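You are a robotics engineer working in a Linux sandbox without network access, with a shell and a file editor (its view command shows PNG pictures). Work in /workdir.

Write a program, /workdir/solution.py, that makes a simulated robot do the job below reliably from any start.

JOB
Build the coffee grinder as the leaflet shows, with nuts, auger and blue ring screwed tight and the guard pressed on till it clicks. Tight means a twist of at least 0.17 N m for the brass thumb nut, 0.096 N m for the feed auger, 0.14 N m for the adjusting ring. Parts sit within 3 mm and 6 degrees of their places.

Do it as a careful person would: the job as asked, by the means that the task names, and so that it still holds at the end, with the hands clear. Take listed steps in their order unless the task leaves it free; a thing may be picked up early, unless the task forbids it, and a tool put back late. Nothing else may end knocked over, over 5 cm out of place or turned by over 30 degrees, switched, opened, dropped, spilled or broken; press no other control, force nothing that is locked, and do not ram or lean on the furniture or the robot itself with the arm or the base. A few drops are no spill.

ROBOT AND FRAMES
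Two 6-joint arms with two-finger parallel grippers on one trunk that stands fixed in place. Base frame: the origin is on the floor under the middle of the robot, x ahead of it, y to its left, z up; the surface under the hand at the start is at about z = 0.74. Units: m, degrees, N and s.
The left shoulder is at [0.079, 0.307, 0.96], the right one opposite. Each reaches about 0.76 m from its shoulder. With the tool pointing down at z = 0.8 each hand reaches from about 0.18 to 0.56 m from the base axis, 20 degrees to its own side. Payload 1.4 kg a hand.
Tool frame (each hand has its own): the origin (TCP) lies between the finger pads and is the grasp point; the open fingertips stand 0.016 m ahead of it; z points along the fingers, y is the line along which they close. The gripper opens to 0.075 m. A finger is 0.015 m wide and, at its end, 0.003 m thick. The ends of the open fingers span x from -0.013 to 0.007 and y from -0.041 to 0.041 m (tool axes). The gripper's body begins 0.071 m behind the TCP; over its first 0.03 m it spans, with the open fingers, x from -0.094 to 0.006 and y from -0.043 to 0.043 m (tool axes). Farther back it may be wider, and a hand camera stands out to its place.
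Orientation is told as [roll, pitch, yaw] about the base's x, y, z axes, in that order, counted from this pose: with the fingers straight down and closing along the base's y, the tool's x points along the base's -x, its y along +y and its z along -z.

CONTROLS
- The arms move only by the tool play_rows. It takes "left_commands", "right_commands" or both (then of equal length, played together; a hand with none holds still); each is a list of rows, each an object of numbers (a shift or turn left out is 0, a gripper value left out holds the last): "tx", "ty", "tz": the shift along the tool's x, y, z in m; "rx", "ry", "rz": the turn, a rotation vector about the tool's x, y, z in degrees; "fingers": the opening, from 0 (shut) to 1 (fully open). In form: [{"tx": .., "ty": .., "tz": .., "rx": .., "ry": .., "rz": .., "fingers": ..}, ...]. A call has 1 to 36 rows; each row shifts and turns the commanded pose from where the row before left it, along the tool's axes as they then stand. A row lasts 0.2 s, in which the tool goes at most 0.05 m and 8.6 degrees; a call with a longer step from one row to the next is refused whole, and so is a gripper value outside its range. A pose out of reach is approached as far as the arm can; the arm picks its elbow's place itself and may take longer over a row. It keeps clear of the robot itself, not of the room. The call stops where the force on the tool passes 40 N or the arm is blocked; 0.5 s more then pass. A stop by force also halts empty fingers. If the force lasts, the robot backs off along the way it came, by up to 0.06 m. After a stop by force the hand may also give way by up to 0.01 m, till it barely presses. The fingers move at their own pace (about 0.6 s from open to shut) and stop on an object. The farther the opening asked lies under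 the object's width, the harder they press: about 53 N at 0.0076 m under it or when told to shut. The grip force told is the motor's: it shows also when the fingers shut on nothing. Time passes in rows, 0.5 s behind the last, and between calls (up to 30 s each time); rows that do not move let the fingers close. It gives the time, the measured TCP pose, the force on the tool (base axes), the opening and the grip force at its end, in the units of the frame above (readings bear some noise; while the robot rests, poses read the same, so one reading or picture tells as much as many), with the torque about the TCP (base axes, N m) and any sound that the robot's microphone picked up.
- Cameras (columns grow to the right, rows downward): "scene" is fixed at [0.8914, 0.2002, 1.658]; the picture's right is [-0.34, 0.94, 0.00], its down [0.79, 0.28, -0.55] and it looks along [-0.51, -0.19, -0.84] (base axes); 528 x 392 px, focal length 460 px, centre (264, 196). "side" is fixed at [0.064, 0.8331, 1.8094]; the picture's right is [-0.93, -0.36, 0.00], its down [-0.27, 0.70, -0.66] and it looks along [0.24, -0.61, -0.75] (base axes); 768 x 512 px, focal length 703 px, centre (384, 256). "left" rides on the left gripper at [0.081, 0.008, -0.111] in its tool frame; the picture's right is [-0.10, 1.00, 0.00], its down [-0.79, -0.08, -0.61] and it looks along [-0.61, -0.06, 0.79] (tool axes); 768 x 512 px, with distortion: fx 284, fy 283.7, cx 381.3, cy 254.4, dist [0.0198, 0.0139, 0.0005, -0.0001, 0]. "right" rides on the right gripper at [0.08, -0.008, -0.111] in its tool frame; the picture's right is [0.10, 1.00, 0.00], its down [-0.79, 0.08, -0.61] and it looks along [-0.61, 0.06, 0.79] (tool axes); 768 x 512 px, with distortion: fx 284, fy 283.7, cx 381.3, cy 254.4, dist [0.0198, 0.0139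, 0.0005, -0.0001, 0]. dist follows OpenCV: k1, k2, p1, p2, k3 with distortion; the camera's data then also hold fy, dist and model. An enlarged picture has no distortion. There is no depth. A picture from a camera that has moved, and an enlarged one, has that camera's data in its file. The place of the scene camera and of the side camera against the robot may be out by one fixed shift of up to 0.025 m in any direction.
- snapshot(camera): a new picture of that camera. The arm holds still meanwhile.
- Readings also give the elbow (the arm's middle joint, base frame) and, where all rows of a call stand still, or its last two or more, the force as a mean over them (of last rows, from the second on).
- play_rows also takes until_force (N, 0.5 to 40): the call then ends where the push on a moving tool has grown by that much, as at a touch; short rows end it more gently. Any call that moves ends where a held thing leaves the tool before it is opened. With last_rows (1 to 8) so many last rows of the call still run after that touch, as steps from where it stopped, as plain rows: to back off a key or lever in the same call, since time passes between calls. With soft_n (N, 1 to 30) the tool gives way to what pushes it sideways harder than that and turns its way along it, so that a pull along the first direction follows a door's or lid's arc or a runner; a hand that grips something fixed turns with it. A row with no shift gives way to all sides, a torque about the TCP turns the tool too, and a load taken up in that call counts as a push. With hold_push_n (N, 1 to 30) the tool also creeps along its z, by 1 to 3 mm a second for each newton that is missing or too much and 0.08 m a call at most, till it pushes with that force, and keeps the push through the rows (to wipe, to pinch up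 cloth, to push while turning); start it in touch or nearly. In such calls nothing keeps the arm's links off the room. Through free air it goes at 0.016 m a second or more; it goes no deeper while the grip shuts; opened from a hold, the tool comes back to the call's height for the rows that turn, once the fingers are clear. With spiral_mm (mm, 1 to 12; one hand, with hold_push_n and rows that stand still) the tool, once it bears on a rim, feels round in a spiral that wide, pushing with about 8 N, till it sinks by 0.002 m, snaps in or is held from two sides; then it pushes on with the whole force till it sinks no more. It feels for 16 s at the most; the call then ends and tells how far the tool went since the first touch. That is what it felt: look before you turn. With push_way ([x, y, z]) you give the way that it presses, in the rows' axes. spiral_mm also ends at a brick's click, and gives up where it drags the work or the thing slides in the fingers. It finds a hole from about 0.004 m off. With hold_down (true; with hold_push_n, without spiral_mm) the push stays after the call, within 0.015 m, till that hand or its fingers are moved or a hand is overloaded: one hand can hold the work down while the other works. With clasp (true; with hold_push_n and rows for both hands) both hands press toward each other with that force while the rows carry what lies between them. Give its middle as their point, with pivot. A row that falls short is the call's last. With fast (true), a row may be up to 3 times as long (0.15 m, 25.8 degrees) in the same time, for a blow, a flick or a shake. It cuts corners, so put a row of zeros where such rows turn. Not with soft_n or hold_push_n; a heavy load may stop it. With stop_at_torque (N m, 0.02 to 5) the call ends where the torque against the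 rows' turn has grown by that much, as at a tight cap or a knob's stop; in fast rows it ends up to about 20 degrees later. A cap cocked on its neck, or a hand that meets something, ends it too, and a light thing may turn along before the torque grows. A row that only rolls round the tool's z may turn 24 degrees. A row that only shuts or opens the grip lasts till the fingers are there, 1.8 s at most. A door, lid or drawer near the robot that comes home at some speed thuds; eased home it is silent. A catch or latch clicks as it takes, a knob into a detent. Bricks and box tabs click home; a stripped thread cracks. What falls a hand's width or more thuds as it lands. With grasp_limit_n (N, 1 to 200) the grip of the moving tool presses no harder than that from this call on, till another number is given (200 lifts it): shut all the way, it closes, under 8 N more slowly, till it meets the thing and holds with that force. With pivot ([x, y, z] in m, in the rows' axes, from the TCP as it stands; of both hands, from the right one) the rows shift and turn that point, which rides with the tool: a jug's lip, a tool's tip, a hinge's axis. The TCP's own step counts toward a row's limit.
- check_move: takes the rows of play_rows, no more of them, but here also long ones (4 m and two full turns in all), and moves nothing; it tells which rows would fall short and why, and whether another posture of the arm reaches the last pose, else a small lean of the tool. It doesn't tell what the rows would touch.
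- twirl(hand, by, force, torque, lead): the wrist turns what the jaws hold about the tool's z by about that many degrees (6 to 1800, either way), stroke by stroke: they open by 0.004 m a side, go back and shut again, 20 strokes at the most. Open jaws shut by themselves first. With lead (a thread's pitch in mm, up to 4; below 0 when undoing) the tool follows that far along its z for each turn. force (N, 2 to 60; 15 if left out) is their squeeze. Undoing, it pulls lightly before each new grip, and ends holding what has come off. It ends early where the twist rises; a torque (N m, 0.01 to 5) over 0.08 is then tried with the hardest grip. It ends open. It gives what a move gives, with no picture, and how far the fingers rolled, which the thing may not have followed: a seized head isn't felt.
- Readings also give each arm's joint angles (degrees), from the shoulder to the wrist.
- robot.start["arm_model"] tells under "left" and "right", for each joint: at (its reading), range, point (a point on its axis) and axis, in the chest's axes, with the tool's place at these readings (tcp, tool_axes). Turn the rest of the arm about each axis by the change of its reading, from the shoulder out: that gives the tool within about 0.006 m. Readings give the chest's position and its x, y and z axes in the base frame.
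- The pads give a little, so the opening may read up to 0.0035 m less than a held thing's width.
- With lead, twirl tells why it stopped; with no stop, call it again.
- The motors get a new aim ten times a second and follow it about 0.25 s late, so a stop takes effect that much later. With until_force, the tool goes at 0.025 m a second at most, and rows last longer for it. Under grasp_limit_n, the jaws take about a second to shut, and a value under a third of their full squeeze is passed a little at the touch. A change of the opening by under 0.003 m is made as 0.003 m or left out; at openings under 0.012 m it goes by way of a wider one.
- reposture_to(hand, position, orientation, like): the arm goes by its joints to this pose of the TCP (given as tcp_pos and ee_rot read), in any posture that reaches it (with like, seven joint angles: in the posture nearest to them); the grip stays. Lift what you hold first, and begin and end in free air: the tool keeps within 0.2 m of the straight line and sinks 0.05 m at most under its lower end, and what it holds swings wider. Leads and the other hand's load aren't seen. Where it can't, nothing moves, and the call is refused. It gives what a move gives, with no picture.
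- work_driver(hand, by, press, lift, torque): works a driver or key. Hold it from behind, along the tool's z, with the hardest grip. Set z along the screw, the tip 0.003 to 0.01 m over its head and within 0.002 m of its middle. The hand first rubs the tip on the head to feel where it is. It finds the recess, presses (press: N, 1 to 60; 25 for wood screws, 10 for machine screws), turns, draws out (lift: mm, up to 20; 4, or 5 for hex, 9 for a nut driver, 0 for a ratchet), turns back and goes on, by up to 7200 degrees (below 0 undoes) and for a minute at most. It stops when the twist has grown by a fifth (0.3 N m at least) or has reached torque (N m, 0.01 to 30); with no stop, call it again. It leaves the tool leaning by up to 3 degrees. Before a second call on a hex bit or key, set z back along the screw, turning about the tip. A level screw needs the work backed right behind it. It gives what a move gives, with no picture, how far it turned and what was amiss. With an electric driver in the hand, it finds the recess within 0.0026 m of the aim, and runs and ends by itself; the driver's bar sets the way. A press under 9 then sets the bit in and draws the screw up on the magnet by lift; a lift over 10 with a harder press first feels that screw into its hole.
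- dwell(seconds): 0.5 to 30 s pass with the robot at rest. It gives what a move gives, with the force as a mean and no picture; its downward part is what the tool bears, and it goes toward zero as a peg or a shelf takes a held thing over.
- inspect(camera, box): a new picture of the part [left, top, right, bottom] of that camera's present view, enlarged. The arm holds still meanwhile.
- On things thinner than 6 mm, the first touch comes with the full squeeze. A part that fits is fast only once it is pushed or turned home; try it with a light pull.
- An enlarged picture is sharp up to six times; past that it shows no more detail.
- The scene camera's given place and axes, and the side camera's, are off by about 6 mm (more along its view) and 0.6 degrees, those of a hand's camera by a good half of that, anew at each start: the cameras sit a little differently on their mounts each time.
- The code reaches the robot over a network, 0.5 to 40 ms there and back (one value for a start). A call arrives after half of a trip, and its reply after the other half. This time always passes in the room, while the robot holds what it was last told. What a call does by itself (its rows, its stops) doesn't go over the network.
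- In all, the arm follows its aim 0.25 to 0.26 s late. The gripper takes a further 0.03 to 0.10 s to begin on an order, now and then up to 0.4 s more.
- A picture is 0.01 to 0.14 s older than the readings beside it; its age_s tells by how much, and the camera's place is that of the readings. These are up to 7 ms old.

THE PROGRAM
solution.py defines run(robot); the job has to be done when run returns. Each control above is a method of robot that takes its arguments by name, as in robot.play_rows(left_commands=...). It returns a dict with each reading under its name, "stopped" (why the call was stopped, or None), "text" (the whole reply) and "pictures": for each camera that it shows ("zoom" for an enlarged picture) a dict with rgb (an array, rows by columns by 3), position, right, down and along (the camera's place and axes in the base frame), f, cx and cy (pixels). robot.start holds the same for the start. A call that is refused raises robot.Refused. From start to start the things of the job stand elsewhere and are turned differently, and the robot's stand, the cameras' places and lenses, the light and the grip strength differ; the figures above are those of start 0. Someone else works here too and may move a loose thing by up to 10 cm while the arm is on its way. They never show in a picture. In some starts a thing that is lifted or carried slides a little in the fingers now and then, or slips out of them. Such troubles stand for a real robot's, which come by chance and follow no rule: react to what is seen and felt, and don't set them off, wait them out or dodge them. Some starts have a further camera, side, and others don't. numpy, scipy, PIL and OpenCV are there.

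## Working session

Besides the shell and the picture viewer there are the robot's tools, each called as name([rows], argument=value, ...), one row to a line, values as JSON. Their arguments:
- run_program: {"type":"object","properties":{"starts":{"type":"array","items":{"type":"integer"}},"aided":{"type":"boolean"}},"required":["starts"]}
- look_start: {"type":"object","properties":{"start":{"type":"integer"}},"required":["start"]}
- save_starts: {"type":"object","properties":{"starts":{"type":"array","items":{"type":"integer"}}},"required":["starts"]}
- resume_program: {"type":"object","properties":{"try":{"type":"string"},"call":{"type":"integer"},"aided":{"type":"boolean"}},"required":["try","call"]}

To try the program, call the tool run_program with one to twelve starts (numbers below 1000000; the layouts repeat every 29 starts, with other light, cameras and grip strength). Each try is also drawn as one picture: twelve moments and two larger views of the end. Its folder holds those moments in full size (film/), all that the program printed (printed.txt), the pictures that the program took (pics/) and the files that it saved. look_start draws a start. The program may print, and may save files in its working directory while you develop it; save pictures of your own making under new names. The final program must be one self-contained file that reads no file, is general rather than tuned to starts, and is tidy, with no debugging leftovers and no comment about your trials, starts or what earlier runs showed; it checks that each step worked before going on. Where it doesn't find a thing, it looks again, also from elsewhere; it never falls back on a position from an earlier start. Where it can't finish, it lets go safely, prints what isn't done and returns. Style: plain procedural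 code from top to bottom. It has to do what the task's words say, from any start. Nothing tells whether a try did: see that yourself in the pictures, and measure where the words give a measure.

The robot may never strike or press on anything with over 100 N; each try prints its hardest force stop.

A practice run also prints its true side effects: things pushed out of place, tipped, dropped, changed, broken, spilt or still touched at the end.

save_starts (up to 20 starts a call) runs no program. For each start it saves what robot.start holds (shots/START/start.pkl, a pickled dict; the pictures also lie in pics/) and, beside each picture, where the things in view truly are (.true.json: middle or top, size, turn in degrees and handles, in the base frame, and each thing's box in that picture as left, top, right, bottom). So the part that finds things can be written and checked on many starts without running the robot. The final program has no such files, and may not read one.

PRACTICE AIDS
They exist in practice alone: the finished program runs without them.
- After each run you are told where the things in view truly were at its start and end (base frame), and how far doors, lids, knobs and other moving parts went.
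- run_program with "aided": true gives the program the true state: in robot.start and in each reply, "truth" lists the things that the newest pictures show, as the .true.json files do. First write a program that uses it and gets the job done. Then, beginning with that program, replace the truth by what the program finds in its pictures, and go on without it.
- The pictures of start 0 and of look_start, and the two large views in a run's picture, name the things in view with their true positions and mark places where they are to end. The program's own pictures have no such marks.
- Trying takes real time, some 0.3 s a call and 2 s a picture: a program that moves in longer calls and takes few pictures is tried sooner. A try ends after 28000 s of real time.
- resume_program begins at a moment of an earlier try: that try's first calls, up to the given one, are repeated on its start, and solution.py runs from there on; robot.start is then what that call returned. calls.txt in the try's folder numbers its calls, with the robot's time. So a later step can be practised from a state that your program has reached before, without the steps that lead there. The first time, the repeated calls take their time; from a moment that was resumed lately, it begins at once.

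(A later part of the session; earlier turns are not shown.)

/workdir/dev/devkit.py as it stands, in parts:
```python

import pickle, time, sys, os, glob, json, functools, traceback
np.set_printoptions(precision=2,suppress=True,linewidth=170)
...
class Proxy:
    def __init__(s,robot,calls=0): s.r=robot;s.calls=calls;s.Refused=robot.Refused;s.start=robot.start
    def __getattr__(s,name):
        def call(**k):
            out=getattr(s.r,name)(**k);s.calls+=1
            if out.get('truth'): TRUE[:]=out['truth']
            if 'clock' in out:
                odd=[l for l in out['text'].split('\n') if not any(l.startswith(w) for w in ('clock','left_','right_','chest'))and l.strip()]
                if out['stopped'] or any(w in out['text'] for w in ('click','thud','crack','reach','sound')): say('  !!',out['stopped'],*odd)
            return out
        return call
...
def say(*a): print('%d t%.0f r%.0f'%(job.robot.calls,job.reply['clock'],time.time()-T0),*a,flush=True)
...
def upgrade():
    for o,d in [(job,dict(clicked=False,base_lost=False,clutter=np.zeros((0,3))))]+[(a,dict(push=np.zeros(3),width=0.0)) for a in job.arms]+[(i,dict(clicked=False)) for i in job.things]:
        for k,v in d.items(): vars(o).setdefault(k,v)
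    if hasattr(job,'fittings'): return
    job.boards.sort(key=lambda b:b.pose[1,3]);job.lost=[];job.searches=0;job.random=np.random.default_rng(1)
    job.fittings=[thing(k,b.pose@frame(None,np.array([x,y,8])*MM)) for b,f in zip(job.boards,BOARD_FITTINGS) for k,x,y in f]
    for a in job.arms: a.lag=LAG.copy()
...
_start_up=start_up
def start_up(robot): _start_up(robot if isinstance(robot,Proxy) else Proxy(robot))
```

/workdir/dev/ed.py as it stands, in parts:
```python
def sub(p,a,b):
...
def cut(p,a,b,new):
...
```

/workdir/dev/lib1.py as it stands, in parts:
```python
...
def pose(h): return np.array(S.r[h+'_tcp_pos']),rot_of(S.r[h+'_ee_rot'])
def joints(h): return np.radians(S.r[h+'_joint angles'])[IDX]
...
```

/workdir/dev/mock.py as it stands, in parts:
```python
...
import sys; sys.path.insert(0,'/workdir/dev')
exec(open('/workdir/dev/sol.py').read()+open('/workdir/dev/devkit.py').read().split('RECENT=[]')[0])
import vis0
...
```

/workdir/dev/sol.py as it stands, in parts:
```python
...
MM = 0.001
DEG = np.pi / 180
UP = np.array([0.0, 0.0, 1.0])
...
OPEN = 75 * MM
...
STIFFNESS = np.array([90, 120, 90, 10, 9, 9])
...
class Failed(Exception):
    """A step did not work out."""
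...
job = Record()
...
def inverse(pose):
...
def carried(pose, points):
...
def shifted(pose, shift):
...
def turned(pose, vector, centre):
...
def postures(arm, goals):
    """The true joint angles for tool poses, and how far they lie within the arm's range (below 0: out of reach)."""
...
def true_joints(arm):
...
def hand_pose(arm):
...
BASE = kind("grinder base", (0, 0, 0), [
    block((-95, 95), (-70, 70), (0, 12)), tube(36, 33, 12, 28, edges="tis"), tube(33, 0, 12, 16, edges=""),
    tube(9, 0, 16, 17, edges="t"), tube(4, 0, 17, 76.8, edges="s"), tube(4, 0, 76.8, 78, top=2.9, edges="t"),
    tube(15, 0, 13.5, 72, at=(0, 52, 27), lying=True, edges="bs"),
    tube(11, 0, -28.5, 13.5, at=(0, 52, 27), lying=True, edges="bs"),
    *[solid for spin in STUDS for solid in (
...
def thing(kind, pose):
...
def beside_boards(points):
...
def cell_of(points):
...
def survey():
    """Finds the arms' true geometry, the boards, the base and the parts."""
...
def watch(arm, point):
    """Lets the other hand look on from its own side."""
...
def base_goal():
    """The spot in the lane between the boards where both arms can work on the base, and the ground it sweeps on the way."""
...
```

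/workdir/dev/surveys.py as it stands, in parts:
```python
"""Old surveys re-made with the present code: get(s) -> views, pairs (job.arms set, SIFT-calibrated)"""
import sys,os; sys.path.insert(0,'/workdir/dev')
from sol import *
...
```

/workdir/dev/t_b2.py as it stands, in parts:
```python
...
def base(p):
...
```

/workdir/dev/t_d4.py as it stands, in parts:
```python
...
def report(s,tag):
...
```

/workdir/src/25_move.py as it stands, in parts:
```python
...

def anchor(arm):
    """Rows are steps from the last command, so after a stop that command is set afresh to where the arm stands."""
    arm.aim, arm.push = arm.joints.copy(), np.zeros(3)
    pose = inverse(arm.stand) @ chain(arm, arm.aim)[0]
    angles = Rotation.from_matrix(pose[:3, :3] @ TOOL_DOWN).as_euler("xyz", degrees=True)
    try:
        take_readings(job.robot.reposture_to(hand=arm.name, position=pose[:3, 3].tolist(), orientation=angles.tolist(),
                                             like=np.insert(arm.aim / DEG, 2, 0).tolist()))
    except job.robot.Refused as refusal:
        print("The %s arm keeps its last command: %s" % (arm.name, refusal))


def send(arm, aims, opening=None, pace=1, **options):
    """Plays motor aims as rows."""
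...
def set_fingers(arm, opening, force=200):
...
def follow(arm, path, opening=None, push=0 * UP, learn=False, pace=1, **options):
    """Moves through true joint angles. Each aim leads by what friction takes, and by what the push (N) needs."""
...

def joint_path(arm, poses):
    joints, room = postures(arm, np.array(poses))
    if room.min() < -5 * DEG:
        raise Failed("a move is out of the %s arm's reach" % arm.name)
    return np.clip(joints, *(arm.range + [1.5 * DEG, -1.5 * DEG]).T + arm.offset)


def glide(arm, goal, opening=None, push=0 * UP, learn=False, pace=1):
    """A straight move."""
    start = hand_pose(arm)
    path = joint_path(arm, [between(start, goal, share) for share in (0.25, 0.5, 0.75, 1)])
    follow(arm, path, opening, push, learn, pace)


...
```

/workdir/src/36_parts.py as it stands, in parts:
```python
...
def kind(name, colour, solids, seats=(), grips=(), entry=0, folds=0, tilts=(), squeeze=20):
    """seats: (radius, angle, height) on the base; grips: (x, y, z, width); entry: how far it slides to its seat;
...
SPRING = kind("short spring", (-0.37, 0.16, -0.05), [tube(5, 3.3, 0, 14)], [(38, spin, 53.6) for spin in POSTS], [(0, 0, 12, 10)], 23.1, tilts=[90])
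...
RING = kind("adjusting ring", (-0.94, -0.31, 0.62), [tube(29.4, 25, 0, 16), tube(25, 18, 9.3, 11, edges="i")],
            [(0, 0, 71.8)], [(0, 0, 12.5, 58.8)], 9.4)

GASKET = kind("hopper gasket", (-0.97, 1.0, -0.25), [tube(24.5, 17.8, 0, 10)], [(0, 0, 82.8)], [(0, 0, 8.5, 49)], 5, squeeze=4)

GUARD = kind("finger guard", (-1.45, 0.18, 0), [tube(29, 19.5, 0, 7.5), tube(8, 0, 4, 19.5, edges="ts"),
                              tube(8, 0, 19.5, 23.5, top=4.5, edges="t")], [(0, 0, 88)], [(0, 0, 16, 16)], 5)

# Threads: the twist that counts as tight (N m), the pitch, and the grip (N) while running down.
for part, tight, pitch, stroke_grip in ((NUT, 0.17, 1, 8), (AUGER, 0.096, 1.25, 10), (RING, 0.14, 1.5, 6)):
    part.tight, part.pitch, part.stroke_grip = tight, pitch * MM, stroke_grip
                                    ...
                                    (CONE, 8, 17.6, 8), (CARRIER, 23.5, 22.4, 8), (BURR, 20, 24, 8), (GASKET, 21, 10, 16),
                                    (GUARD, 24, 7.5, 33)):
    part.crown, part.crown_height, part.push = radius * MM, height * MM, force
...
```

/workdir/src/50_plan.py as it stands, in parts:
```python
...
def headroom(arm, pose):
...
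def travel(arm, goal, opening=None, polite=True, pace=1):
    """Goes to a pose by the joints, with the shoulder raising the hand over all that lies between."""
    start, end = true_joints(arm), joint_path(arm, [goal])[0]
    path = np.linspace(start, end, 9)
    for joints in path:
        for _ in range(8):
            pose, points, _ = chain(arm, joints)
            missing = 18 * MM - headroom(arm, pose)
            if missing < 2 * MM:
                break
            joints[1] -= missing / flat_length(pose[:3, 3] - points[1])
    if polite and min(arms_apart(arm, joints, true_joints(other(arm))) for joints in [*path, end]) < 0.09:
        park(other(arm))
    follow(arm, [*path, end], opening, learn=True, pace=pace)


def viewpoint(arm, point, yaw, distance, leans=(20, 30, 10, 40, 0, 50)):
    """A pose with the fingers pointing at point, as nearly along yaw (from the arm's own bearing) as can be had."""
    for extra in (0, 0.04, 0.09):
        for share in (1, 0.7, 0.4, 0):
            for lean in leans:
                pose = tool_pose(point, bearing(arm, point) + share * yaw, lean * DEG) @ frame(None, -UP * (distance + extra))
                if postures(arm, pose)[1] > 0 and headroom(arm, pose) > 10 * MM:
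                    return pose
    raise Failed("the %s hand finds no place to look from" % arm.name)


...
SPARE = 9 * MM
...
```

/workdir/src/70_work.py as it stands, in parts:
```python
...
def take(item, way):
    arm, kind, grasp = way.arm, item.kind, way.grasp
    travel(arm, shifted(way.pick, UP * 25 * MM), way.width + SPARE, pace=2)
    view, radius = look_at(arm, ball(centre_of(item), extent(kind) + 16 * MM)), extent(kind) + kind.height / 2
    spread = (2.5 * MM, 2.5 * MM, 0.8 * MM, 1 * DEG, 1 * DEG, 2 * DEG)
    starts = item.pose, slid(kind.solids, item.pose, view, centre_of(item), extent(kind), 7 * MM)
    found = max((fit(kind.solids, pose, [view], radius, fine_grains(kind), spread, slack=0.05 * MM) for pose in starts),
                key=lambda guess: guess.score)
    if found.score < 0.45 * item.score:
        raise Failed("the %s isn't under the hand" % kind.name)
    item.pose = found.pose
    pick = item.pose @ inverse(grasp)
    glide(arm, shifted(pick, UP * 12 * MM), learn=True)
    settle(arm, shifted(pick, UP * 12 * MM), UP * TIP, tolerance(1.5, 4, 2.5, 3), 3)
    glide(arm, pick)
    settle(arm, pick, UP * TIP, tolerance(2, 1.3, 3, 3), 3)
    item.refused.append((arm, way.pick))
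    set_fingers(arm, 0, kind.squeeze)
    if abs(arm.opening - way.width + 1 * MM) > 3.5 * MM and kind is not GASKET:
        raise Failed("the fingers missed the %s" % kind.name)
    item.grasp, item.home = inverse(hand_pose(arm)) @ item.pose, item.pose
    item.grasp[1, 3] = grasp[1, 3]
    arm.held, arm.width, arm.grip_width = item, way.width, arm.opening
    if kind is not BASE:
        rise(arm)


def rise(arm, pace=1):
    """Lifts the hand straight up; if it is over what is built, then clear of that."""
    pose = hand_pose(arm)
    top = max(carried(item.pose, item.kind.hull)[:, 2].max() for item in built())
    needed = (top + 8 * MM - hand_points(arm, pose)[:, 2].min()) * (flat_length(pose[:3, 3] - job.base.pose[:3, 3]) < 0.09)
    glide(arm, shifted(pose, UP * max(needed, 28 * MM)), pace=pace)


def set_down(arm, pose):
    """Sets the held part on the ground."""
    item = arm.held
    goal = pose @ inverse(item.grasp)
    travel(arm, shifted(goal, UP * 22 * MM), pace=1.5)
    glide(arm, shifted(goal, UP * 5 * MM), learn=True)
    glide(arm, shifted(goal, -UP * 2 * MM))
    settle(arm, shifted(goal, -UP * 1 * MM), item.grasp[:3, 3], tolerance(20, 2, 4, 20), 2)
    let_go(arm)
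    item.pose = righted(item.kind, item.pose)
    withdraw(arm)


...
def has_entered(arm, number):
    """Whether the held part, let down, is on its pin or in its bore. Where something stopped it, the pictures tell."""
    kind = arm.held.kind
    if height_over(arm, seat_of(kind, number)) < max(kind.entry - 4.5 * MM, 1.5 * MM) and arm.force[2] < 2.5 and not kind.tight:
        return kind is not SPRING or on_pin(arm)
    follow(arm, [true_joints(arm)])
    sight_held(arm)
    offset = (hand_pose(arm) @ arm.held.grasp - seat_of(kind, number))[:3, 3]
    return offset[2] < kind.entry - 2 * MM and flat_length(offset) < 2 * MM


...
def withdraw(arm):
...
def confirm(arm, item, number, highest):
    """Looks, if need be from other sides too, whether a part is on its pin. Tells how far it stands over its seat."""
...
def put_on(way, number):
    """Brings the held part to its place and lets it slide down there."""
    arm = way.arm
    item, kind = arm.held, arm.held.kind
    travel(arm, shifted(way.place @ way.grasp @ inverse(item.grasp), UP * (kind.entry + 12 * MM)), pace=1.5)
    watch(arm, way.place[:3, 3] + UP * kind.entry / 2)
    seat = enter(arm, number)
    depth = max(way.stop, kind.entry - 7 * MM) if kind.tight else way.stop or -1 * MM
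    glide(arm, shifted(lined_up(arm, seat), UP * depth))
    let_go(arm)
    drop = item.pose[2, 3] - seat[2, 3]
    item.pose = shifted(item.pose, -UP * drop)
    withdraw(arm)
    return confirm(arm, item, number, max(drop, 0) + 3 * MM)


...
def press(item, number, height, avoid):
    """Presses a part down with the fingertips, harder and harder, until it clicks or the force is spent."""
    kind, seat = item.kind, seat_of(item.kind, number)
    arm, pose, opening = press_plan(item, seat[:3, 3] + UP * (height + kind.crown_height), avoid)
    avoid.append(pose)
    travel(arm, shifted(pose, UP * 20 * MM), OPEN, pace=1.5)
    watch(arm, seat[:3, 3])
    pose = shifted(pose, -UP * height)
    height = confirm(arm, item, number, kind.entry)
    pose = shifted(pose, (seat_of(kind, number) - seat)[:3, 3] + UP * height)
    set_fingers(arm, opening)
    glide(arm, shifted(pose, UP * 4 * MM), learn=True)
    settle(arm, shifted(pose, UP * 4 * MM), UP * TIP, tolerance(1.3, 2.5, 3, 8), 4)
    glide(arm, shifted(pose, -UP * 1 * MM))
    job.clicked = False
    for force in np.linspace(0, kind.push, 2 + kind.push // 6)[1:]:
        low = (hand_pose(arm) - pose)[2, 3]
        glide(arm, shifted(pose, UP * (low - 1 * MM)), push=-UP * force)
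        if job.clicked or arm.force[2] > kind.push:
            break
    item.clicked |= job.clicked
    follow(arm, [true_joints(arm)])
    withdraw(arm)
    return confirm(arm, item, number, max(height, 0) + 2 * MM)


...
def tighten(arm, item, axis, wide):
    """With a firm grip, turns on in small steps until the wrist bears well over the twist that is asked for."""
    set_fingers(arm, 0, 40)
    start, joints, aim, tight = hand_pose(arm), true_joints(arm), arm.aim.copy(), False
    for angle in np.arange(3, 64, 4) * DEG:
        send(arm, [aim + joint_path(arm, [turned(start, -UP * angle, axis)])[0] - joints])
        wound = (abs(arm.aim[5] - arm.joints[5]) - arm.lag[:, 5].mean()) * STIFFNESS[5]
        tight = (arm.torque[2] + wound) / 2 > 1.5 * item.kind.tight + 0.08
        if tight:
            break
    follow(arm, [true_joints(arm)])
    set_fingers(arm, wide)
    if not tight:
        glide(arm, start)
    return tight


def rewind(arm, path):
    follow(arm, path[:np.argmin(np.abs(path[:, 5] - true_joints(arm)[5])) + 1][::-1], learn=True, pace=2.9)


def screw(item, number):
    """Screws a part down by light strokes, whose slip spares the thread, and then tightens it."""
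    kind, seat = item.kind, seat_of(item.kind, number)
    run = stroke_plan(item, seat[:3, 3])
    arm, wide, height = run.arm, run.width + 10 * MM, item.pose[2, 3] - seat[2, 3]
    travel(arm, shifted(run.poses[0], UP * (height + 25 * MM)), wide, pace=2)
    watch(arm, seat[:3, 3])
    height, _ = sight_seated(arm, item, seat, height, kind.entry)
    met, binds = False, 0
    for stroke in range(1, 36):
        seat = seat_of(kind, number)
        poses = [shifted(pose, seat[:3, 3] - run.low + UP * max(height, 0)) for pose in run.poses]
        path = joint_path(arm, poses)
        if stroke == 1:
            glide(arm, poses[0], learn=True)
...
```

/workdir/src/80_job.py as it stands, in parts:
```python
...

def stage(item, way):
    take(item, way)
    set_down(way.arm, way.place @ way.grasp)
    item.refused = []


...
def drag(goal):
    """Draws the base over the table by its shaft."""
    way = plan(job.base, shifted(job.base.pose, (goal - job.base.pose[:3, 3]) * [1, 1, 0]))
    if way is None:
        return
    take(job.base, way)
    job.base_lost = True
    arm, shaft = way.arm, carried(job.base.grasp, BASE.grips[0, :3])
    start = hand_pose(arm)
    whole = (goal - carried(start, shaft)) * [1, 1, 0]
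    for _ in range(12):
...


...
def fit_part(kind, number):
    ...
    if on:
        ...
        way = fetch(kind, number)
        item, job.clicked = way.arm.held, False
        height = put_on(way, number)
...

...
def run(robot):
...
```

View /workdir/runs/024_start28/film.png

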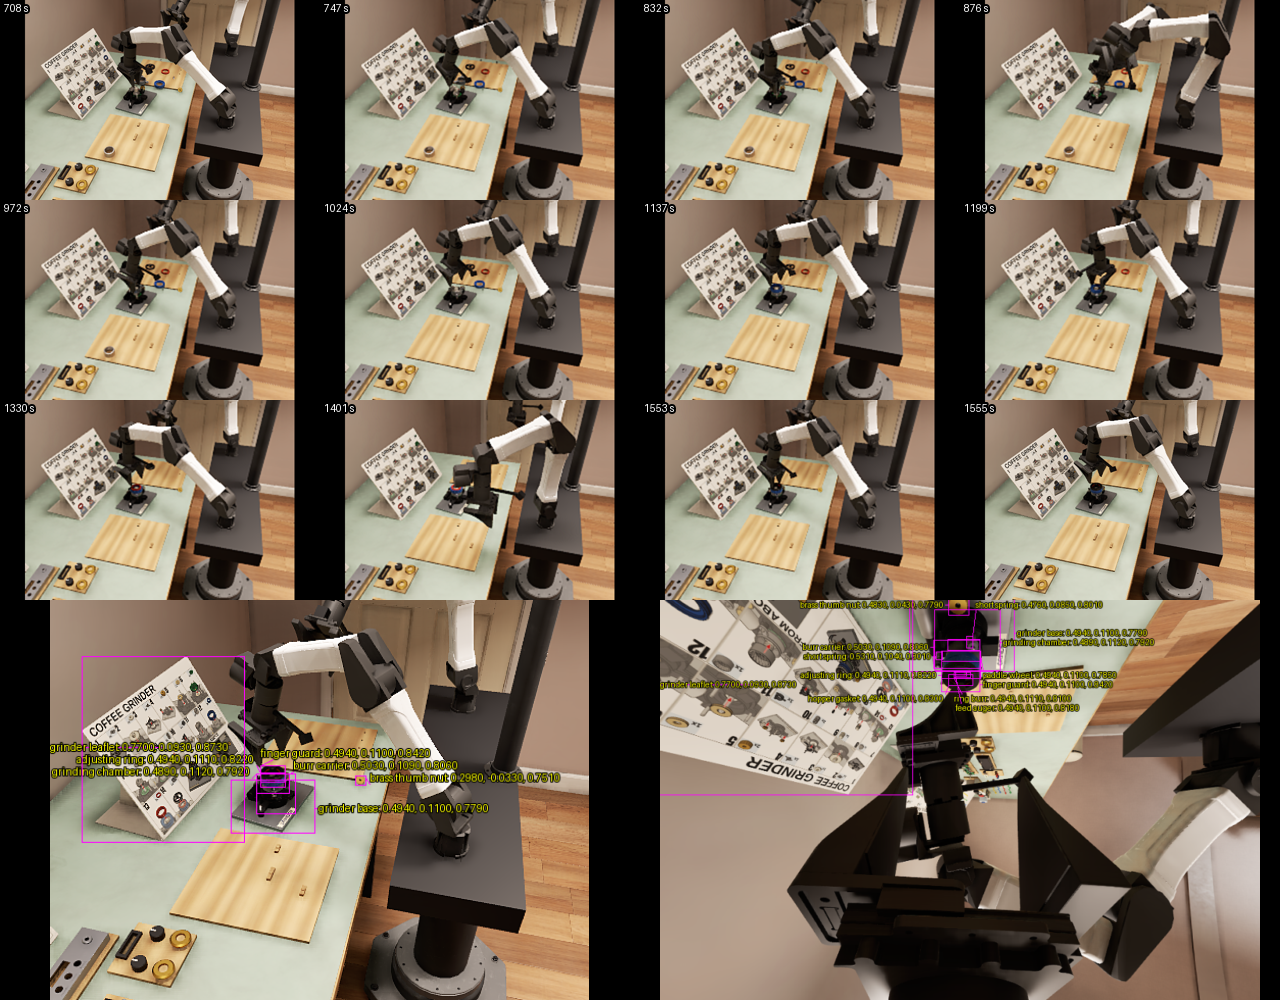

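```bash
cd /workdir/dev; cat > /tmp/e1.py <<'E'
import sys; sys.path.insert(0,'/workdir/dev')
from ed import *
sub('src/36_parts.py',"[(0, 0, 71.8)], [(0, 0, 12.5, 58.8)], 9.4)","[(0, 0, 73.3)], [(0, 0, 12.5, 58.8)], 8.6)")
sub('src/36_parts.py',"[(0, 0, 82.8)], [(0, 0, 8.5, 49)], 5, squeeze=4)","[(0, 0, 83.8)], [(0, 0, 8.5, 49)], 5.5, squeeze=6)")
sub('src/36_parts.py',"[(0, 0, 88)], [(0, 0, 16, 16)], 5)","[(0, 0, 90.3)], [(0, 0, 16, 16)], 6)")
sub('src/36_parts.py',"(RING, 0.14, 1.5, 6)","(RING, 0.14, 2, 6)")
sub('src/36_parts.py',"(GUARD, 24, 7.5, 33)","(GUARD, 24, 7.5, 31)")
cut('src/25_move.py',"def joint_path","def glide",'''def nearest_joints(arm, poses):
    return np.clip(postures(arm, np.array(poses))[0], *(arm.range + [1.5 * DEG, -1.5 * DEG]).T + arm.offset)


def joint_path(arm, poses):
    if postures(arm, np.array(poses))[1].min() < -5 * DEG:
        raise Failed("a move is out of the %s arm's reach" % arm.name)
    return nearest_joints(arm, poses)


''')
sub('src/50_plan.py',"start, end = true_joints(arm), joint_path(arm, [goal])[0]","start, end = true_joints(arm), nearest_joints(arm, [goal])[0]")
sub('src/70_work.py',"    glide(arm, shifted(pose, UP * max(needed, 28 * MM)), pace=pace)","    follow(arm, nearest_joints(arm, [shifted(pose, UP * height) for height in np.linspace(0, max(needed, 28 * MM), 5)[1:]]), pace=pace)")
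sub('src/70_work.py',"""    travel(arm, shifted(way.place @ way.grasp @ inverse(item.grasp), UP * (kind.entry + 12 * MM)), pace=1.5)
    watch(arm, way.place[:3, 3] + UP * kind.entry / 2)
""","""    descend_to(arm, shifted(way.place @ way.grasp @ inverse(item.grasp), UP * (kind.entry + 12 * MM)))
    watch(arm, way.place[:3, 3] + UP * kind.entry / 2)
""")
sub('src/50_plan.py',"def viewpoint(",'''def descend_to(arm, goal, opening=None):
    """Travels to a pose that lies among other things, the last of the way straight down."""
    missing = 18 * MM - headroom(arm, goal)
    travel(arm, shifted(goal, UP * missing * (missing > 6 * MM)), opening, pace=2 - 0.5 * bool(arm.held))
    if missing > 6 * MM:
        follow(arm, nearest_joints(arm, [shifted(goal, UP * height) for height in np.linspace(missing, 0, 5)[1:]]), learn=True)


def viewpoint(''')
sub('src/70_work.py',"    travel(arm, shifted(way.pick, UP * 25 * MM), way.width + SPARE, pace=2)\n","    anchor(arm)\n    descend_to(arm, shifted(way.pick, UP * 25 * MM), way.width + SPARE)\n")
sub('src/70_work.py',"    travel(arm, shifted(goal, UP * 22 * MM), pace=1.5)\n","    descend_to(arm, shifted(goal, UP * 22 * MM))\n")
sub('src/70_work.py',"    travel(arm, shifted(pose, UP * 20 * MM), OPEN, pace=1.5)\n","    descend_to(arm, shifted(pose, UP * 20 * MM), OPEN)\n")
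sub('src/70_work.py',"    travel(arm, shifted(run.poses[0], UP * (height + 25 * MM)), wide, pace=2)\n","    descend_to(arm, shifted(run.poses[0], UP * (height + 25 * MM)), wide)\n")
sub('src/70_work.py',"    set_fingers(arm, 0, kind.squeeze)\n    if abs(arm.opening - way.width + 1 * MM) > 3.5 * MM and kind is not GASKET:",
 "    set_fingers(arm, (way.width - 8 * MM) * (kind is GASKET), kind.squeeze)\n    if abs(arm.opening - way.width + 1 * MM) > 3.5 * MM and kind is not GASKET:")
cut('src/70_work.py',"    for force in np.linspace(0, kind.push","    follow(arm, [true_joints(arm)])\n    withdraw(arm)\n    return confirm(arm, item, number, max(height",'''    for force in np.arange(5, 2 * kind.push, 5.5):
        low = (hand_pose(arm) - pose)[2, 3]
        glide(arm, shifted(pose, UP * (low - 1 * MM)), push=-UP * force)
        if job.clicked or arm.force[2] > kind.push:
            item.pressed = True
            break
''')
sub('src/42_find.py',"clicked=False)","pressed=False)")
cut('src/70_work.py',"    start, joints, aim, tight = hand_pose","def rewind",'''    start, joints, aim = hand_pose(arm), true_joints(arm), arm.aim.copy()
    wanted, angle, twist = 1.5 * item.kind.tight + 0.08, 0.0, -0.1
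    while twist < wanted and angle < 50 * DEG:
        angle += max((wanted + 0.06 - twist) / STIFFNESS[5], 1.2 * DEG)
        send(arm, [aim + joint_path(arm, [turned(start, -UP * angle, axis)])[0] - joints])
        twist = (arm.torque[2] + (abs(arm.aim[5] - arm.joints[5]) - arm.lag[:, 5].mean()) * STIFFNESS[5]) / 2
    follow(arm, [true_joints(arm)])
    set_fingers(arm, wide)
    if twist < wanted:
        glide(arm, start)
    return twist >= wanted


''')
cut('src/80_job.py',"        item, job.clicked = way.arm.held","def start_up",'''        item = way.arm.held
        height = put_on(way, number)
    tried = []
    if kind.tight:
        height = screw(item, number)
    while kind.push and len(tried) < 2 and (height > 2 * MM or kind is GUARD and not item.pressed):
        height = press(item, number, height, tried)
    if height > 3.5 * MM and kind is not SPRING or kind is GUARD and not item.pressed:
        raise Failed("the %s isn't home" % kind.name)


''')
sub('src/80_job.py',"""            if way is None:
                return
            stage(item, way)""","""            if way:
                stage(item, way)""")
sub('dev/devkit.py',"""                if out['stopped'] or any(w in out['text'] for w in ('click','thud','crack','reach','sound')): say('  !!',out['stopped'],*odd)
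""","""                keys=set(out)-s.keys;s.keys|=keys
                if keys: print('NEW KEYS',{k:out[k] for k in keys if k not in ('pictures','truth','text')})
                shapes={re.sub(r'[-0-9.]+','#',l) for l in odd}-s.keys;s.keys|=shapes
                if out['stopped'] or shapes or any(w in out['text'] for w in ('click','thud','crack','reach','sound')): say('  !!',out['stopped'],*[l[:300] for l in odd])
""")
sub('dev/devkit.py',"s.r=robot;","s.r=robot;s.keys=set();")
sub('dev/devkit.py',"import pickle,","import re, pickle,")
sub('dev/devkit.py',"(i,dict(clicked=False))","(i,dict(pressed=False))")
E
python3 /tmp/e1.py; cd ..; python3 dev/build.py; cat dev/surveys.py dev/t_d4.py dev/build.py src/34_fit.py src/40_calib.py
```

```text
"""Old surveys re-made with the present code: get(s) -> views, pairs (job.arms set, SIFT-calibrated)"""
import sys,os; sys.path.insert(0,'/workdir/dev')
from sol import *
import sol,glob,time
from vis0 import mosaic,pickle
import vis0
truth=lambda s: vis0.truth(s%29)
np.set_printoptions(precision=2,suppress=True,linewidth=170)
os.makedirs('/workdir/dev/cache',exist_ok=True)
def get(s):
    f=f'/workdir/dev/cache/sv{s}.pkl'
    if not os.path.exists(f):
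        D=pickle.load(open(f'/workdir/runs/009_start{s}/log.pkl','rb'));job.arms=[Record(**a) for a in D['arms']];V=[]
        for a in job.arms:
            a.stand=np.eye(4);a.lag=np.array([LAG,LAG]);tool,a.square,_=chain(a,SQUARE);a.wrist=carried(inverse(tool),[*a.square[5,:2],a.square[4,2]])
        for d in D['log']:
            v=Record(**d);v.png=d['rgb'];v.rgb=cv2.imdecode(d['rgb'],1);v.arm=job.arms[d['name']=='left'];V.append(v)
        for a in job.arms:
            W=[v for v in V if v.arm is a];a.lens=W[0];seat_camera(a,W)
        pairs=matched_rays(V);print(s,calibrate(V,pairs),*[a.offset/DEG for a in job.arms])
        for v in V: v.rgb=None
        pickle.dump((job.arms,V,pairs),open(f,'wb'))
    job.arms,V,pairs=pickle.load(open(f,'rb'))
    for v in V: v.rgb=cv2.imdecode(v.png,1)
    return V,pairs
from t_d3 import *
def report(s,tag):
    T=truth(s);A=[];B=[];out=[]
    tp={id(t):(carried(true_pose(t),K[t['name']].middle)) for t in T}
    for it in job.things:
        c=[t for t in T if t['name']==it.kind.name]
        if c: t=min(c,key=lambda t:norm(tp[id(t)]-centre_of(it)));A.append(centre_of(it));B.append(tp[id(t)]);out.append((it,t))
    A=np.array(A);B=np.array(B);w=np.ones(len(A))
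    for _ in range(6):
        ma=w@A/w.sum();mb=w@B/w.sum();a=(A-ma)[:,:2];b=(B-mb)[:,:2];th=np.arctan2(w@(b[:,0]*a[:,1]-b[:,1]*a[:,0]),w@(a*b).sum(1))
        E=A-((B-mb)@turn(UP*th).T+[*ma[:2],mb[2]]);w=1/(1+(np.linalg.norm(E[:,:2],axis=1)/0.002)**2)**2
    print(s,tag,len(job.things),' '.join('%s%s:%.0f,%.0f,%.0f%s'%(it.kind.name.split()[-1][:4],'(%.2f)'%it.rating if hasattr(it,'rating') else '',*(e/MM),'' if abs(slant(it.pose)/DEG-t['tilt'])<8 else '!t%d/%d'%(slant(it.pose)/DEG,t['tilt'])) for (it,t),e in zip(out,E)))
    return E
if __name__=='__main__':
  for s in map(int,sys.argv[1:]):
    V,pairs=get(s);map_ground(V);P,T=aligned(s,V);job.base=thing(BASE,P);t=time.time()
    job.things=[job.base];find_parts(V,(CHAMBER,GUARD,CARRIER,RING,GASKET,PADDLE,GEAR,BURR));report(s,'%.0fs'%(time.time()-t));t=time.time()
    recalibrate(V,pairs);t1=time.time();find_parts(V,(NUT,CONE,WASHER,AUGER,SPRING))
    E=report(s,'%.0f %.0fs'%(t1-t,time.time()-t1));print('   median abs',np.median(np.abs(E),0)/MM,*[(a.offset/DEG,turn_vector(a.stand[:3,:3])/DEG) for a in job.arms])
import sys,glob
src=''.join(open(f).read() for f in sorted(glob.glob('/workdir/src/*.py')))
open('/workdir/dev/sol.py','w').write(src)
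if len(sys.argv)>1:
    extra=''.join('\n'+open('/workdir/dev/'+a).read() for a in sys.argv[1:] if a!='final')
    open('/workdir/solution.py','w').write(src.rstrip('\n')+'\n'+extra)


# ---------------------------------------------------------------- fitting solids to pictures

def slopes_of(rgb):
    """The products xx, xy and yy of the colours' slopes."""
    tone = cv2.GaussianBlur(cv2.log(np.maximum(rgb, 0) + np.float32(25)), (0, 0), 0.8)
    gx, gy = cv2.Sobel(tone, -1, 1, 0, scale=0.125), cv2.Sobel(tone, -1, 0, 1, scale=0.125)
    return cv2.merge([cv2.transform(product, np.ones((1, 3))) for product in (gx * gx, gx * gy, gy * gy)])


def patch(view, centre, radius, grain):
    """The part of a picture round centre, at grain metres a pixel, with the slopes of its colours."""
    local = (centre - view.pose[:3, 3]) @ view.pose[:3, :3]
    if local[2] < 0.45 * norm(local):
        return None
    scale, middle = norm(local) / view.f / grain, pixels_of(view, centre)
    half = view.f * radius * norm(local) / local[2] ** 2 + 10 / scale
    low, high = np.int32(np.maximum(middle - half, 0)), np.int32(np.minimum(middle + half, view.rgb.shape[1::-1]))
    if np.any((high - low) * scale < 16):
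        return None
    rgb = cv2.resize(view.rgb[low[1]:high[1], low[0]:high[0]], None, fx=scale, fy=scale,
                     interpolation=cv2.INTER_AREA if scale < 1 else cv2.INTER_CUBIC)
    part = Record(pose=view.pose, dist=view.dist, f=view.f * scale, fy=view.fy * scale, rgb=rgb, slopes=slopes_of(rgb),
                  cx=(view.cx - low[0] + 0.5) * scale - 0.5, cy=(view.cy - low[1] + 0.5) * scale - 0.5)
    free = 1 - hand_shadow(view, part) if view.opening is not None else np.ones(rgb.shape[:2], np.uint8)
    part.free = cv2.erode(free, np.ones((5, 5), np.uint8), borderValue=0)
    return part


def sample(image, pixels):
    return cv2.remap(image, pixels.astype(np.float32), None, cv2.INTER_LINEAR)


def edge_strength(slopes, nx, ny):
    xx, xy, yy = cv2.split(slopes)
    across = np.abs(xx * (nx * nx) + xy * (2 * nx * ny) + yy * (ny * ny))
    return np.maximum(np.sqrt(across) - 0.6 * np.sqrt(np.abs(xx + yy - across)), 0)


def projected_edges(part, points, ways):
    pixels = pixels_of(part, points)
    normals = unit(pixels_of(part, points + ways * 0.1 * MM) - pixels)[:, ::-1] * [1, -1]
    return pixels, normals


def nearest_edges(part, pixels, normals, window):
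    """For each pixel: how far along its normal the likeliest edge lies, and how clear that is."""
    steps = np.arange(-np.ceil(2 * window) - 1, np.ceil(2 * window) + 2)
    line = pixels[:, None] + steps[:, None] * normals[:, None]
    strength = edge_strength(sample(part.slopes, line), *np.float32(normals.T[:, :, None]))
    before, here, after = strength[:, :-2], strength[:, 1:-1], strength[:, 2:]
    offset = steps[1:-1] + 0.5 * (after - before) / np.maximum(2 * here - before - after, 1e-6)
    clear = (here > before) * (here >= after) * here ** 2 / (here ** 2 + 0.02 ** 2)
    best = np.arange(len(line)), np.argmax(clear * here ** 0.25 * np.exp(-0.5 * (offset / window) ** 2), 1)
    return np.where(clear[best] > 0, offset[best], 0), clear[best]


def fit_level(solids, pose, parts, grain, spread, cover=(), slack=0.35 * MM, windows=(3, 2.2, 1.6, 1.2, 1)):
    """Moves the solids onto the edges in the patches. Each patch may be off by a small shift of its own."""
    start, size = pose, 6 + 2 * len(parts)
    cover = placed(cover, inverse(pose))
    lines = [outline(solids, carried(inverse(pose), part.pose[:3, 3]), 4 * grain, cover) for part in parts]
    shifts = np.array([part.shift for part in parts])
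    prior = np.concatenate([spread, np.full(size - 6, slack)]) ** -2.0
    for window in windows:
        state = np.concatenate([-pose_error(start, pose), shifts.ravel()])
        normal, pull, scores = np.diag(prior), -prior * state, []
        for k, (part, (points, ways)) in enumerate(zip(parts, lines)):
            levers = points @ pose[:3, :3].T
            points = levers + pose[:3, 3] + part.pose[:3, :2] @ shifts[k]
            pixels, normals = projected_edges(part, points, ways @ pose[:3, :3].T)
            seen = sample(part.free, pixels[None])[0] > 0 if len(pixels) else []
            if not np.any(seen):
                continue
            offset, clear = nearest_edges(part, pixels[seen], normals[seen], window)
            local = (points[seen] - part.pose[:3, 3]) @ part.pose[:3, :3]
            slope = np.column_stack([normals[seen], -(normals[seen] * local[:, :2]).sum(1) / local[:, 2]])
            slope *= part.f / local[:, 2:]
            way = slope @ part.pose[:3, :3].T
            rows = np.zeros((len(way), size))
            rows[:, :3], rows[:, 3:6], rows[:, 6 + 2 * k:8 + 2 * k] = way, cross(levers[seen], way), slope[:, :2]
            weight = clear / (1 + (offset / window) ** 2) ** 2 / (2 * window) ** 2
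            normal += rows.T * weight @ rows
            pull += rows.T @ (weight * offset)
            scores.append(clear * np.exp(-0.5 * offset ** 2))
        step = np.linalg.solve(normal, pull)
        pose, shifts = shifted(turned(pose, step[3:6], pose[:3, 3]), step[:3]), shifts + step[6:].reshape(-1, 2)
    counts = np.array([len(score) for score in scores] + [0])
    means = np.array([score.sum() / (len(score) + 3) for score in scores] + [0])
    weights = counts ** 0.3 + 1e-9
    return Record(pose=pose, score=np.average(np.sqrt(means), weights=weights) ** 2, count=counts.sum(), shifts=shifts)


def fit(solids, pose, views, radius, grains, spread, cover=(), slack=0.35 * MM, shifts=()):
    shifts = dict(shifts)
    found = Record(pose=pose, score=0.0, count=0, shifts=shifts)
    for grain in grains:
        parts = {k: patch(view, found.pose[:3, 3], radius, grain * MM) for k, view in enumerate(views)}
        parts = {k: part for k, part in parts.items() if part}
        for k, part in parts.items():
            part.shift = shifts.get(k, np.zeros(2))
        if parts:
            found = fit_level(solids, found.pose, list(parts.values()), grain * MM, spread, cover, slack)
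            shifts = found.shifts = dict(zip(parts, found.shifts))
    return found

# ---------------------------------------------------------------- finding the arms' true geometry

def finger_outline(opening):
    ends = np.array([[(6, 2.93, 14), (6, 6.81, -8)], [(6, 8.71, -15), (6, 17.08, -35)],
                     [(-8, 0, 13.5), (-32, 1, -12)], [(4, 0.2, 16), (-4, 0.2, 16)],
                     [(5.2, 0.2, 15.6), (5.2, 1.6, 15.6)]]) + [0, opening / MM / 2, -0.5]
    return [wire(*pair * [1, side, 1]) for pair in ends for side in (-1, 1)]


def seat_camera(arm, views):
    """The fingers alone stay sharp in the mean of the pictures; they tell where the camera sits."""
    mean = np.mean([view.rgb for view in views], 0, dtype=np.float32)
    view = altered(arm.lens, rgb=mean, pose=arm.told_mount, opening=None)
    spread = (6 * MM,) * 3 + (0.02 * DEG,) * 3
    found = fit(finger_outline(0.075), np.eye(4), [view], 0.09, (3, 1.5, 0.8, 0.5, 0.4), spread)
    arm.seat = shifted(arm.told_mount, -found.pose[:3, 3] - arm.told_mount[:3, :2] @ found.shifts[0])
    arm.mount = arm.seat
    for view in views:
        view.pose = view.hand @ arm.mount


def features(view):
    grey = cv2.createCLAHE(1.5, (4, 3)).apply(cv2.cvtColor(view.rgb, cv2.COLOR_RGB2GRAY))
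    finder = cv2.SIFT_create(1300, contrastThreshold=0.025, enable_precise_upscale=True)
    keys, traits = finder.detectAndCompute(grey, 1 - cv2.dilate(hand_shadow(view, view), np.ones((25, 25), np.uint8)))
    return unit(camera_rays(view, [key.pt for key in keys])), np.sqrt(traits / traits.sum(1, keepdims=True))


def matched_rays(views):
    """For pairs of pictures, the rays (in camera axes) of the details that both show."""
    found = [features(view) for view in views]
    pairs = []
    for i, (rays_i, traits_i) in enumerate(found):
        for j, (rays_j, traits_j) in enumerate(found[:i]):
            alike = traits_i @ traits_j.T
            best, rows = alike.argmax(1), np.arange(len(alike))
            first = alike[rows, best]
            mutual = alike.argmax(0)[best] == rows
            alike[rows, best] = 0
            good = mutual & (1 - first < 0.6 * (1 - alike.max(1)))
            if good.sum() >= 8:
                pairs.append((i, j, rays_i[good], rays_j[best[good]]))
    return pairs


def calibrate(views, pairs, marks=()):
    """Finds the joints' zero errors, the cameras' tilts and the arms' stands that make the pictures agree.
    A mark is a point of known height and the rays on which it was seen."""
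    stand = [0.5 * MM, 0.5 * MM, 6 * MM, 0.7 * DEG, 0.9 * DEG, 0] if marks else [0] * 6
    own, first = [2 * DEG, DEG, DEG, 4 * DEG, 4 * DEG, 4 * DEG, 0.3 * DEG, 0.3 * DEG, 0.3 * DEG, *stand], 30 + 6 * len(views)
    spread = np.array(own * 2 + [0.04 * DEG] * 6 * len(views) + [20 * MM, 20 * MM, 0.4 * MM] * len(marks)) + 1e-7
    state = np.zeros(len(spread))
    state[:6], state[15:21] = [arm.offset for arm in job.arms]
    bent = [view.joints + sag(view.arm, view.joints) for view in views]
    for slack in (30, 30, 20, 12, 8, 5, 3, 2, 1.5, 1, 0.7, 0.7, 0.5, 0.5, 0.5)[5 if marks else 0:]:
        slopes, columns = [], []
        for arm, values in zip(job.arms, state[:30].reshape(2, 15)):
            arm.offset, arm.mount = values[:6], frame(turn(values[6:9])) @ arm.seat
            arm.stand = shifted(turned(np.eye(4), values[12:], arm.square[0]), values[9:12])
        for k, view in enumerate(views):
            arm, own = view.arm, np.arange(6) + 30 + 6 * k
            view.hand, points, axes = chain(arm, bent[k] + arm.offset + state[own])
            view.pose = view.hand @ arm.mount
            eye = view.pose[:3, 3]
            slopes.append(np.hstack([jacobian(eye, points, axes), jacobian(eye, view.hand[:3, 3], view.hand[:3, :3].T),
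                                     np.eye(6, 3), jacobian(eye, arm.square[0], np.eye(3)), jacobian(eye, points, axes)]))
            columns.append(np.concatenate([np.arange(15) + 15 * (arm is job.arms[1]), own]))
        terms, agree = [], 0
        for i, j, rays_i, rays_j in pairs:
            a, b = rays_i @ views[i].pose[:3, :3].T, rays_j @ views[j].pose[:3, :3].T
            gap = views[j].pose[:3, 3] - views[i].pose[:3, 3]
            across, side_a, side_b = cross(a, b), cross(b, gap), cross(gap, a)
            scale = views[i].f / slack / np.sqrt(dot(side_a, side_a) + dot(side_b, side_b))
            error = across @ gap * scale
            ahead = (dot(side_a, across) < 0) & (dot(side_b, across) > 0)
            slope = np.hstack([np.hstack([-across, cross(a, side_a)]) @ slopes[i],
                               np.hstack([across, cross(b, side_b)]) @ slopes[j]]) * scale[:, None]
            terms.append((np.concatenate([columns[i], columns[j]]), slope, error,
                          ahead / (1 + error ** 2) ** 2 * min(1.0, 60 / len(error))))
            agree += np.sum(ahead & (np.abs(error) < 2))
        for k, (point, sightings) in enumerate(marks):
            own = np.arange(3) + first + 3 * k
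            for i, ray in sightings:
                ray = views[i].pose[:3, :3] @ ray
                across = turn(swing(UP, -ray))[:, :2].T / (0.4 * MM * slack)
                lever = point + state[own] - views[i].pose[:3, 3]
                slope = np.hstack([across, np.hstack([-across, cross(across, lever)]) @ slopes[i]])
                error = across @ lever
                terms.append((np.concatenate([own, columns[i]]), slope, error, 1 / (1 + error ** 2 / 9)))
        normal, pull = np.diag(spread ** -2.0), -state / spread ** 2
        for used, slope, error, weight in terms:
            np.add.at(normal, (used[:, None], used), slope.T * weight @ slope)
            np.add.at(pull, used, -slope.T @ (weight * error))
        state = state + np.linalg.solve(normal, pull)
    return agree
```

```bash
cd /workdir/dev; cat > t_sv2.py <<'E'
from t_d4 import *
import sol
ims=[]
for s in map(int,sys.argv[1:]):
    V,pairs=get(s);t=time.time()
    for a in job.arms: a.held=None
    job.base=thing(BASE,np.eye(4));job.base.seat=np.eye(4);job.lost=[];job.things=[];job.fittings=[]
    sol.tour=lambda arm:[v for v in V if v.arm is arm and v is not arm.lens];sol.park=lambda a:0;sol.seat_camera=lambda *a:0
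    for a in job.arms: a.lens=[v for v in V if v.arm is a][0]
    survey();report(s,'%.0fs'%(time.time()-t));g,z=base_goal();print('base',job.base.pose[:3,3],'goal',g,len(job.clutter))
    im=np.dstack([job.table*120]*3).astype(np.uint8);im[beside_boards(job.cells)<0]=(60,140,200)
    if z is not None: im[z,1]=220
    im[cell_of(job.clutter)]=(0,0,255)
    for it in job.things: im[cell_of(carried(it.pose,it.kind.hull))]=(255,0,0)
    ims.append(im[::-1,::-1])
cv2.imwrite('/workdir/pics/t%s.png'%sys.argv[1],cv2.resize(np.vstack(ims),None,fx=2,fy=2,interpolation=0))
E
(python3 t_sv2.py 31 35 42 > /tmp/a.txt 2>&1 &) ; python3 t_sv2.py 45 50 51; sleep 8; cat /tmp/a.txt; python3 -c "
import cv2,numpy as np
cv2.imwrite('/workdir/pics/v.png',np.hstack([cv2.imread('/workdir/pics/t%d.png'%s) for s in (31,45)]))"
```

```text
45 72s 17 base:-0,-1,-0 cham(0.66):-0,-0,0 carr(0.62):1,0,-1 ring(0.79):0,1,-0 gask(0.73):0,1,-1 whee(0.53):-0,-1,0 gear(0.58):0,-1,1 burr(0.47):1,-1,-2 nut(0.44):0,2,-1!t23/90 nut(0.43):1,0,2 burr(0.53):-1,-5,2 wash(0.67):-0,-0,1 auge(0.48):-0,-1,3 spri(0.60):-1,1,0 spri(0.58):-0,1,1 spri(0.55):-1,2,0
base [0.54 0.11 0.74] goal None 9230
50 47s 17 base:-0,0,-0 cham(0.67):1,1,0 carr(0.62):-0,-0,1 ring(0.79):-0,-0,-1 gask(0.72):-0,-0,-0 whee(0.46):-0,1,-0 gear(0.64):-0,1,-1 burr(0.47):0,1,-0 nut(0.55):0,-1,-0 nut(0.47):2,-3,-3!t21/90 burr(0.60):-0,0,-0 wash(0.65):-0,0,-0 auge(0.38):2,1,-0!t4/90 spri(0.57):-0,-0,-0 spri(0.57):-0,-1,0 spri(0.49):0,-0,-1
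base [0.54 0.04 0.74] goal None 7623
51 74s 17 base:0,0,0 cham(0.64):0,-0,1 carr(0.54):0,0,0 ring(0.67):-0,-0,0 gask(0.62):-0,-0,-1 whee(0.70):-0,-0,0 gear(0.65):-0,0,1 burr(0.43):0,1,-0 nut(0.56):-0,-0,-1 nut(0.51):-0,0,1 burr(0.55):-0,-0,1 wash(0.62):0,0,1 auge(0.52):0,-0,2 spri(0.53):1,0,-0 spri(0.50):-0,-1,0 spri(0.47):0,-0,1
base [0.57 0.04 0.74] goal None 6998
31 73s 17 base:-1,-2,1 cham(0.65):1,-4,-0 carr(0.57):1,0,0 ring(0.61):-0,0,-0 gask(0.63):-0,1,-0 whee(0.64):0,-4,0 gear(0.47):0,-4,1 burr(0.44):1,-4,-2 nut(0.50):2,1,-1!t20/0 nut(0.42):141,598,2!t25/46 burr(0.67):0,-3,-0 wash(0.67):0,-4,1 auge(0.50):1,-6,4 spri(0.52):-1,1,-1 spri(0.51):0,1,1 spri(0.42):212,634,-12!t93/0
base [ 0.6  -0.    0.74] goal [0.44 0.02 0.74] 7257
35 51s 17 base:-1,0,0 cham(0.66):1,-0,0 carr(0.62):-1,1,1 ring(0.74):0,0,-1 gask(0.66):-0,1,-0 whee(0.60):-0,-0,-1 gear(0.67):0,-0,-2 burr(0.50):0,-1,-2 nut(0.57):0,-0,-1 nut(0.54):1,0,-1 burr(0.53):0,-1,-2 wash(0.66):-0,-0,-0 auge(0.35):-2,-1,0!t13/90 spri(0.52):-0,0,-1 spri(0.51):-0,1,-2 spri(0.50):0,0,-2
base [0.64 0.03 0.74] goal [0.44 0.03 0.74] 6945
42 71s 17 base:0,-0,-0 cham(0.67):0,-0,-0 carr(0.63):-0,0,-0 ring(0.78):-0,0,-0 gask(0.79):-0,0,0 whee(0.76):-1,0,0 gear(0.65):-0,0,1 burr(0.41):1,1,-1 nut(0.66):0,-0,1 nut(0.62):0,-0,2 burr(0.52):0,-0,2 wash(0.66):-1,-1,1 auge(0.48):1,-0,0!t13/0 spri(0.58):-0,0,1 spri(0.58):0,0,0 spri(0.54):1,-1,-0
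base [0.46 0.11 0.74] goal None 12894
```

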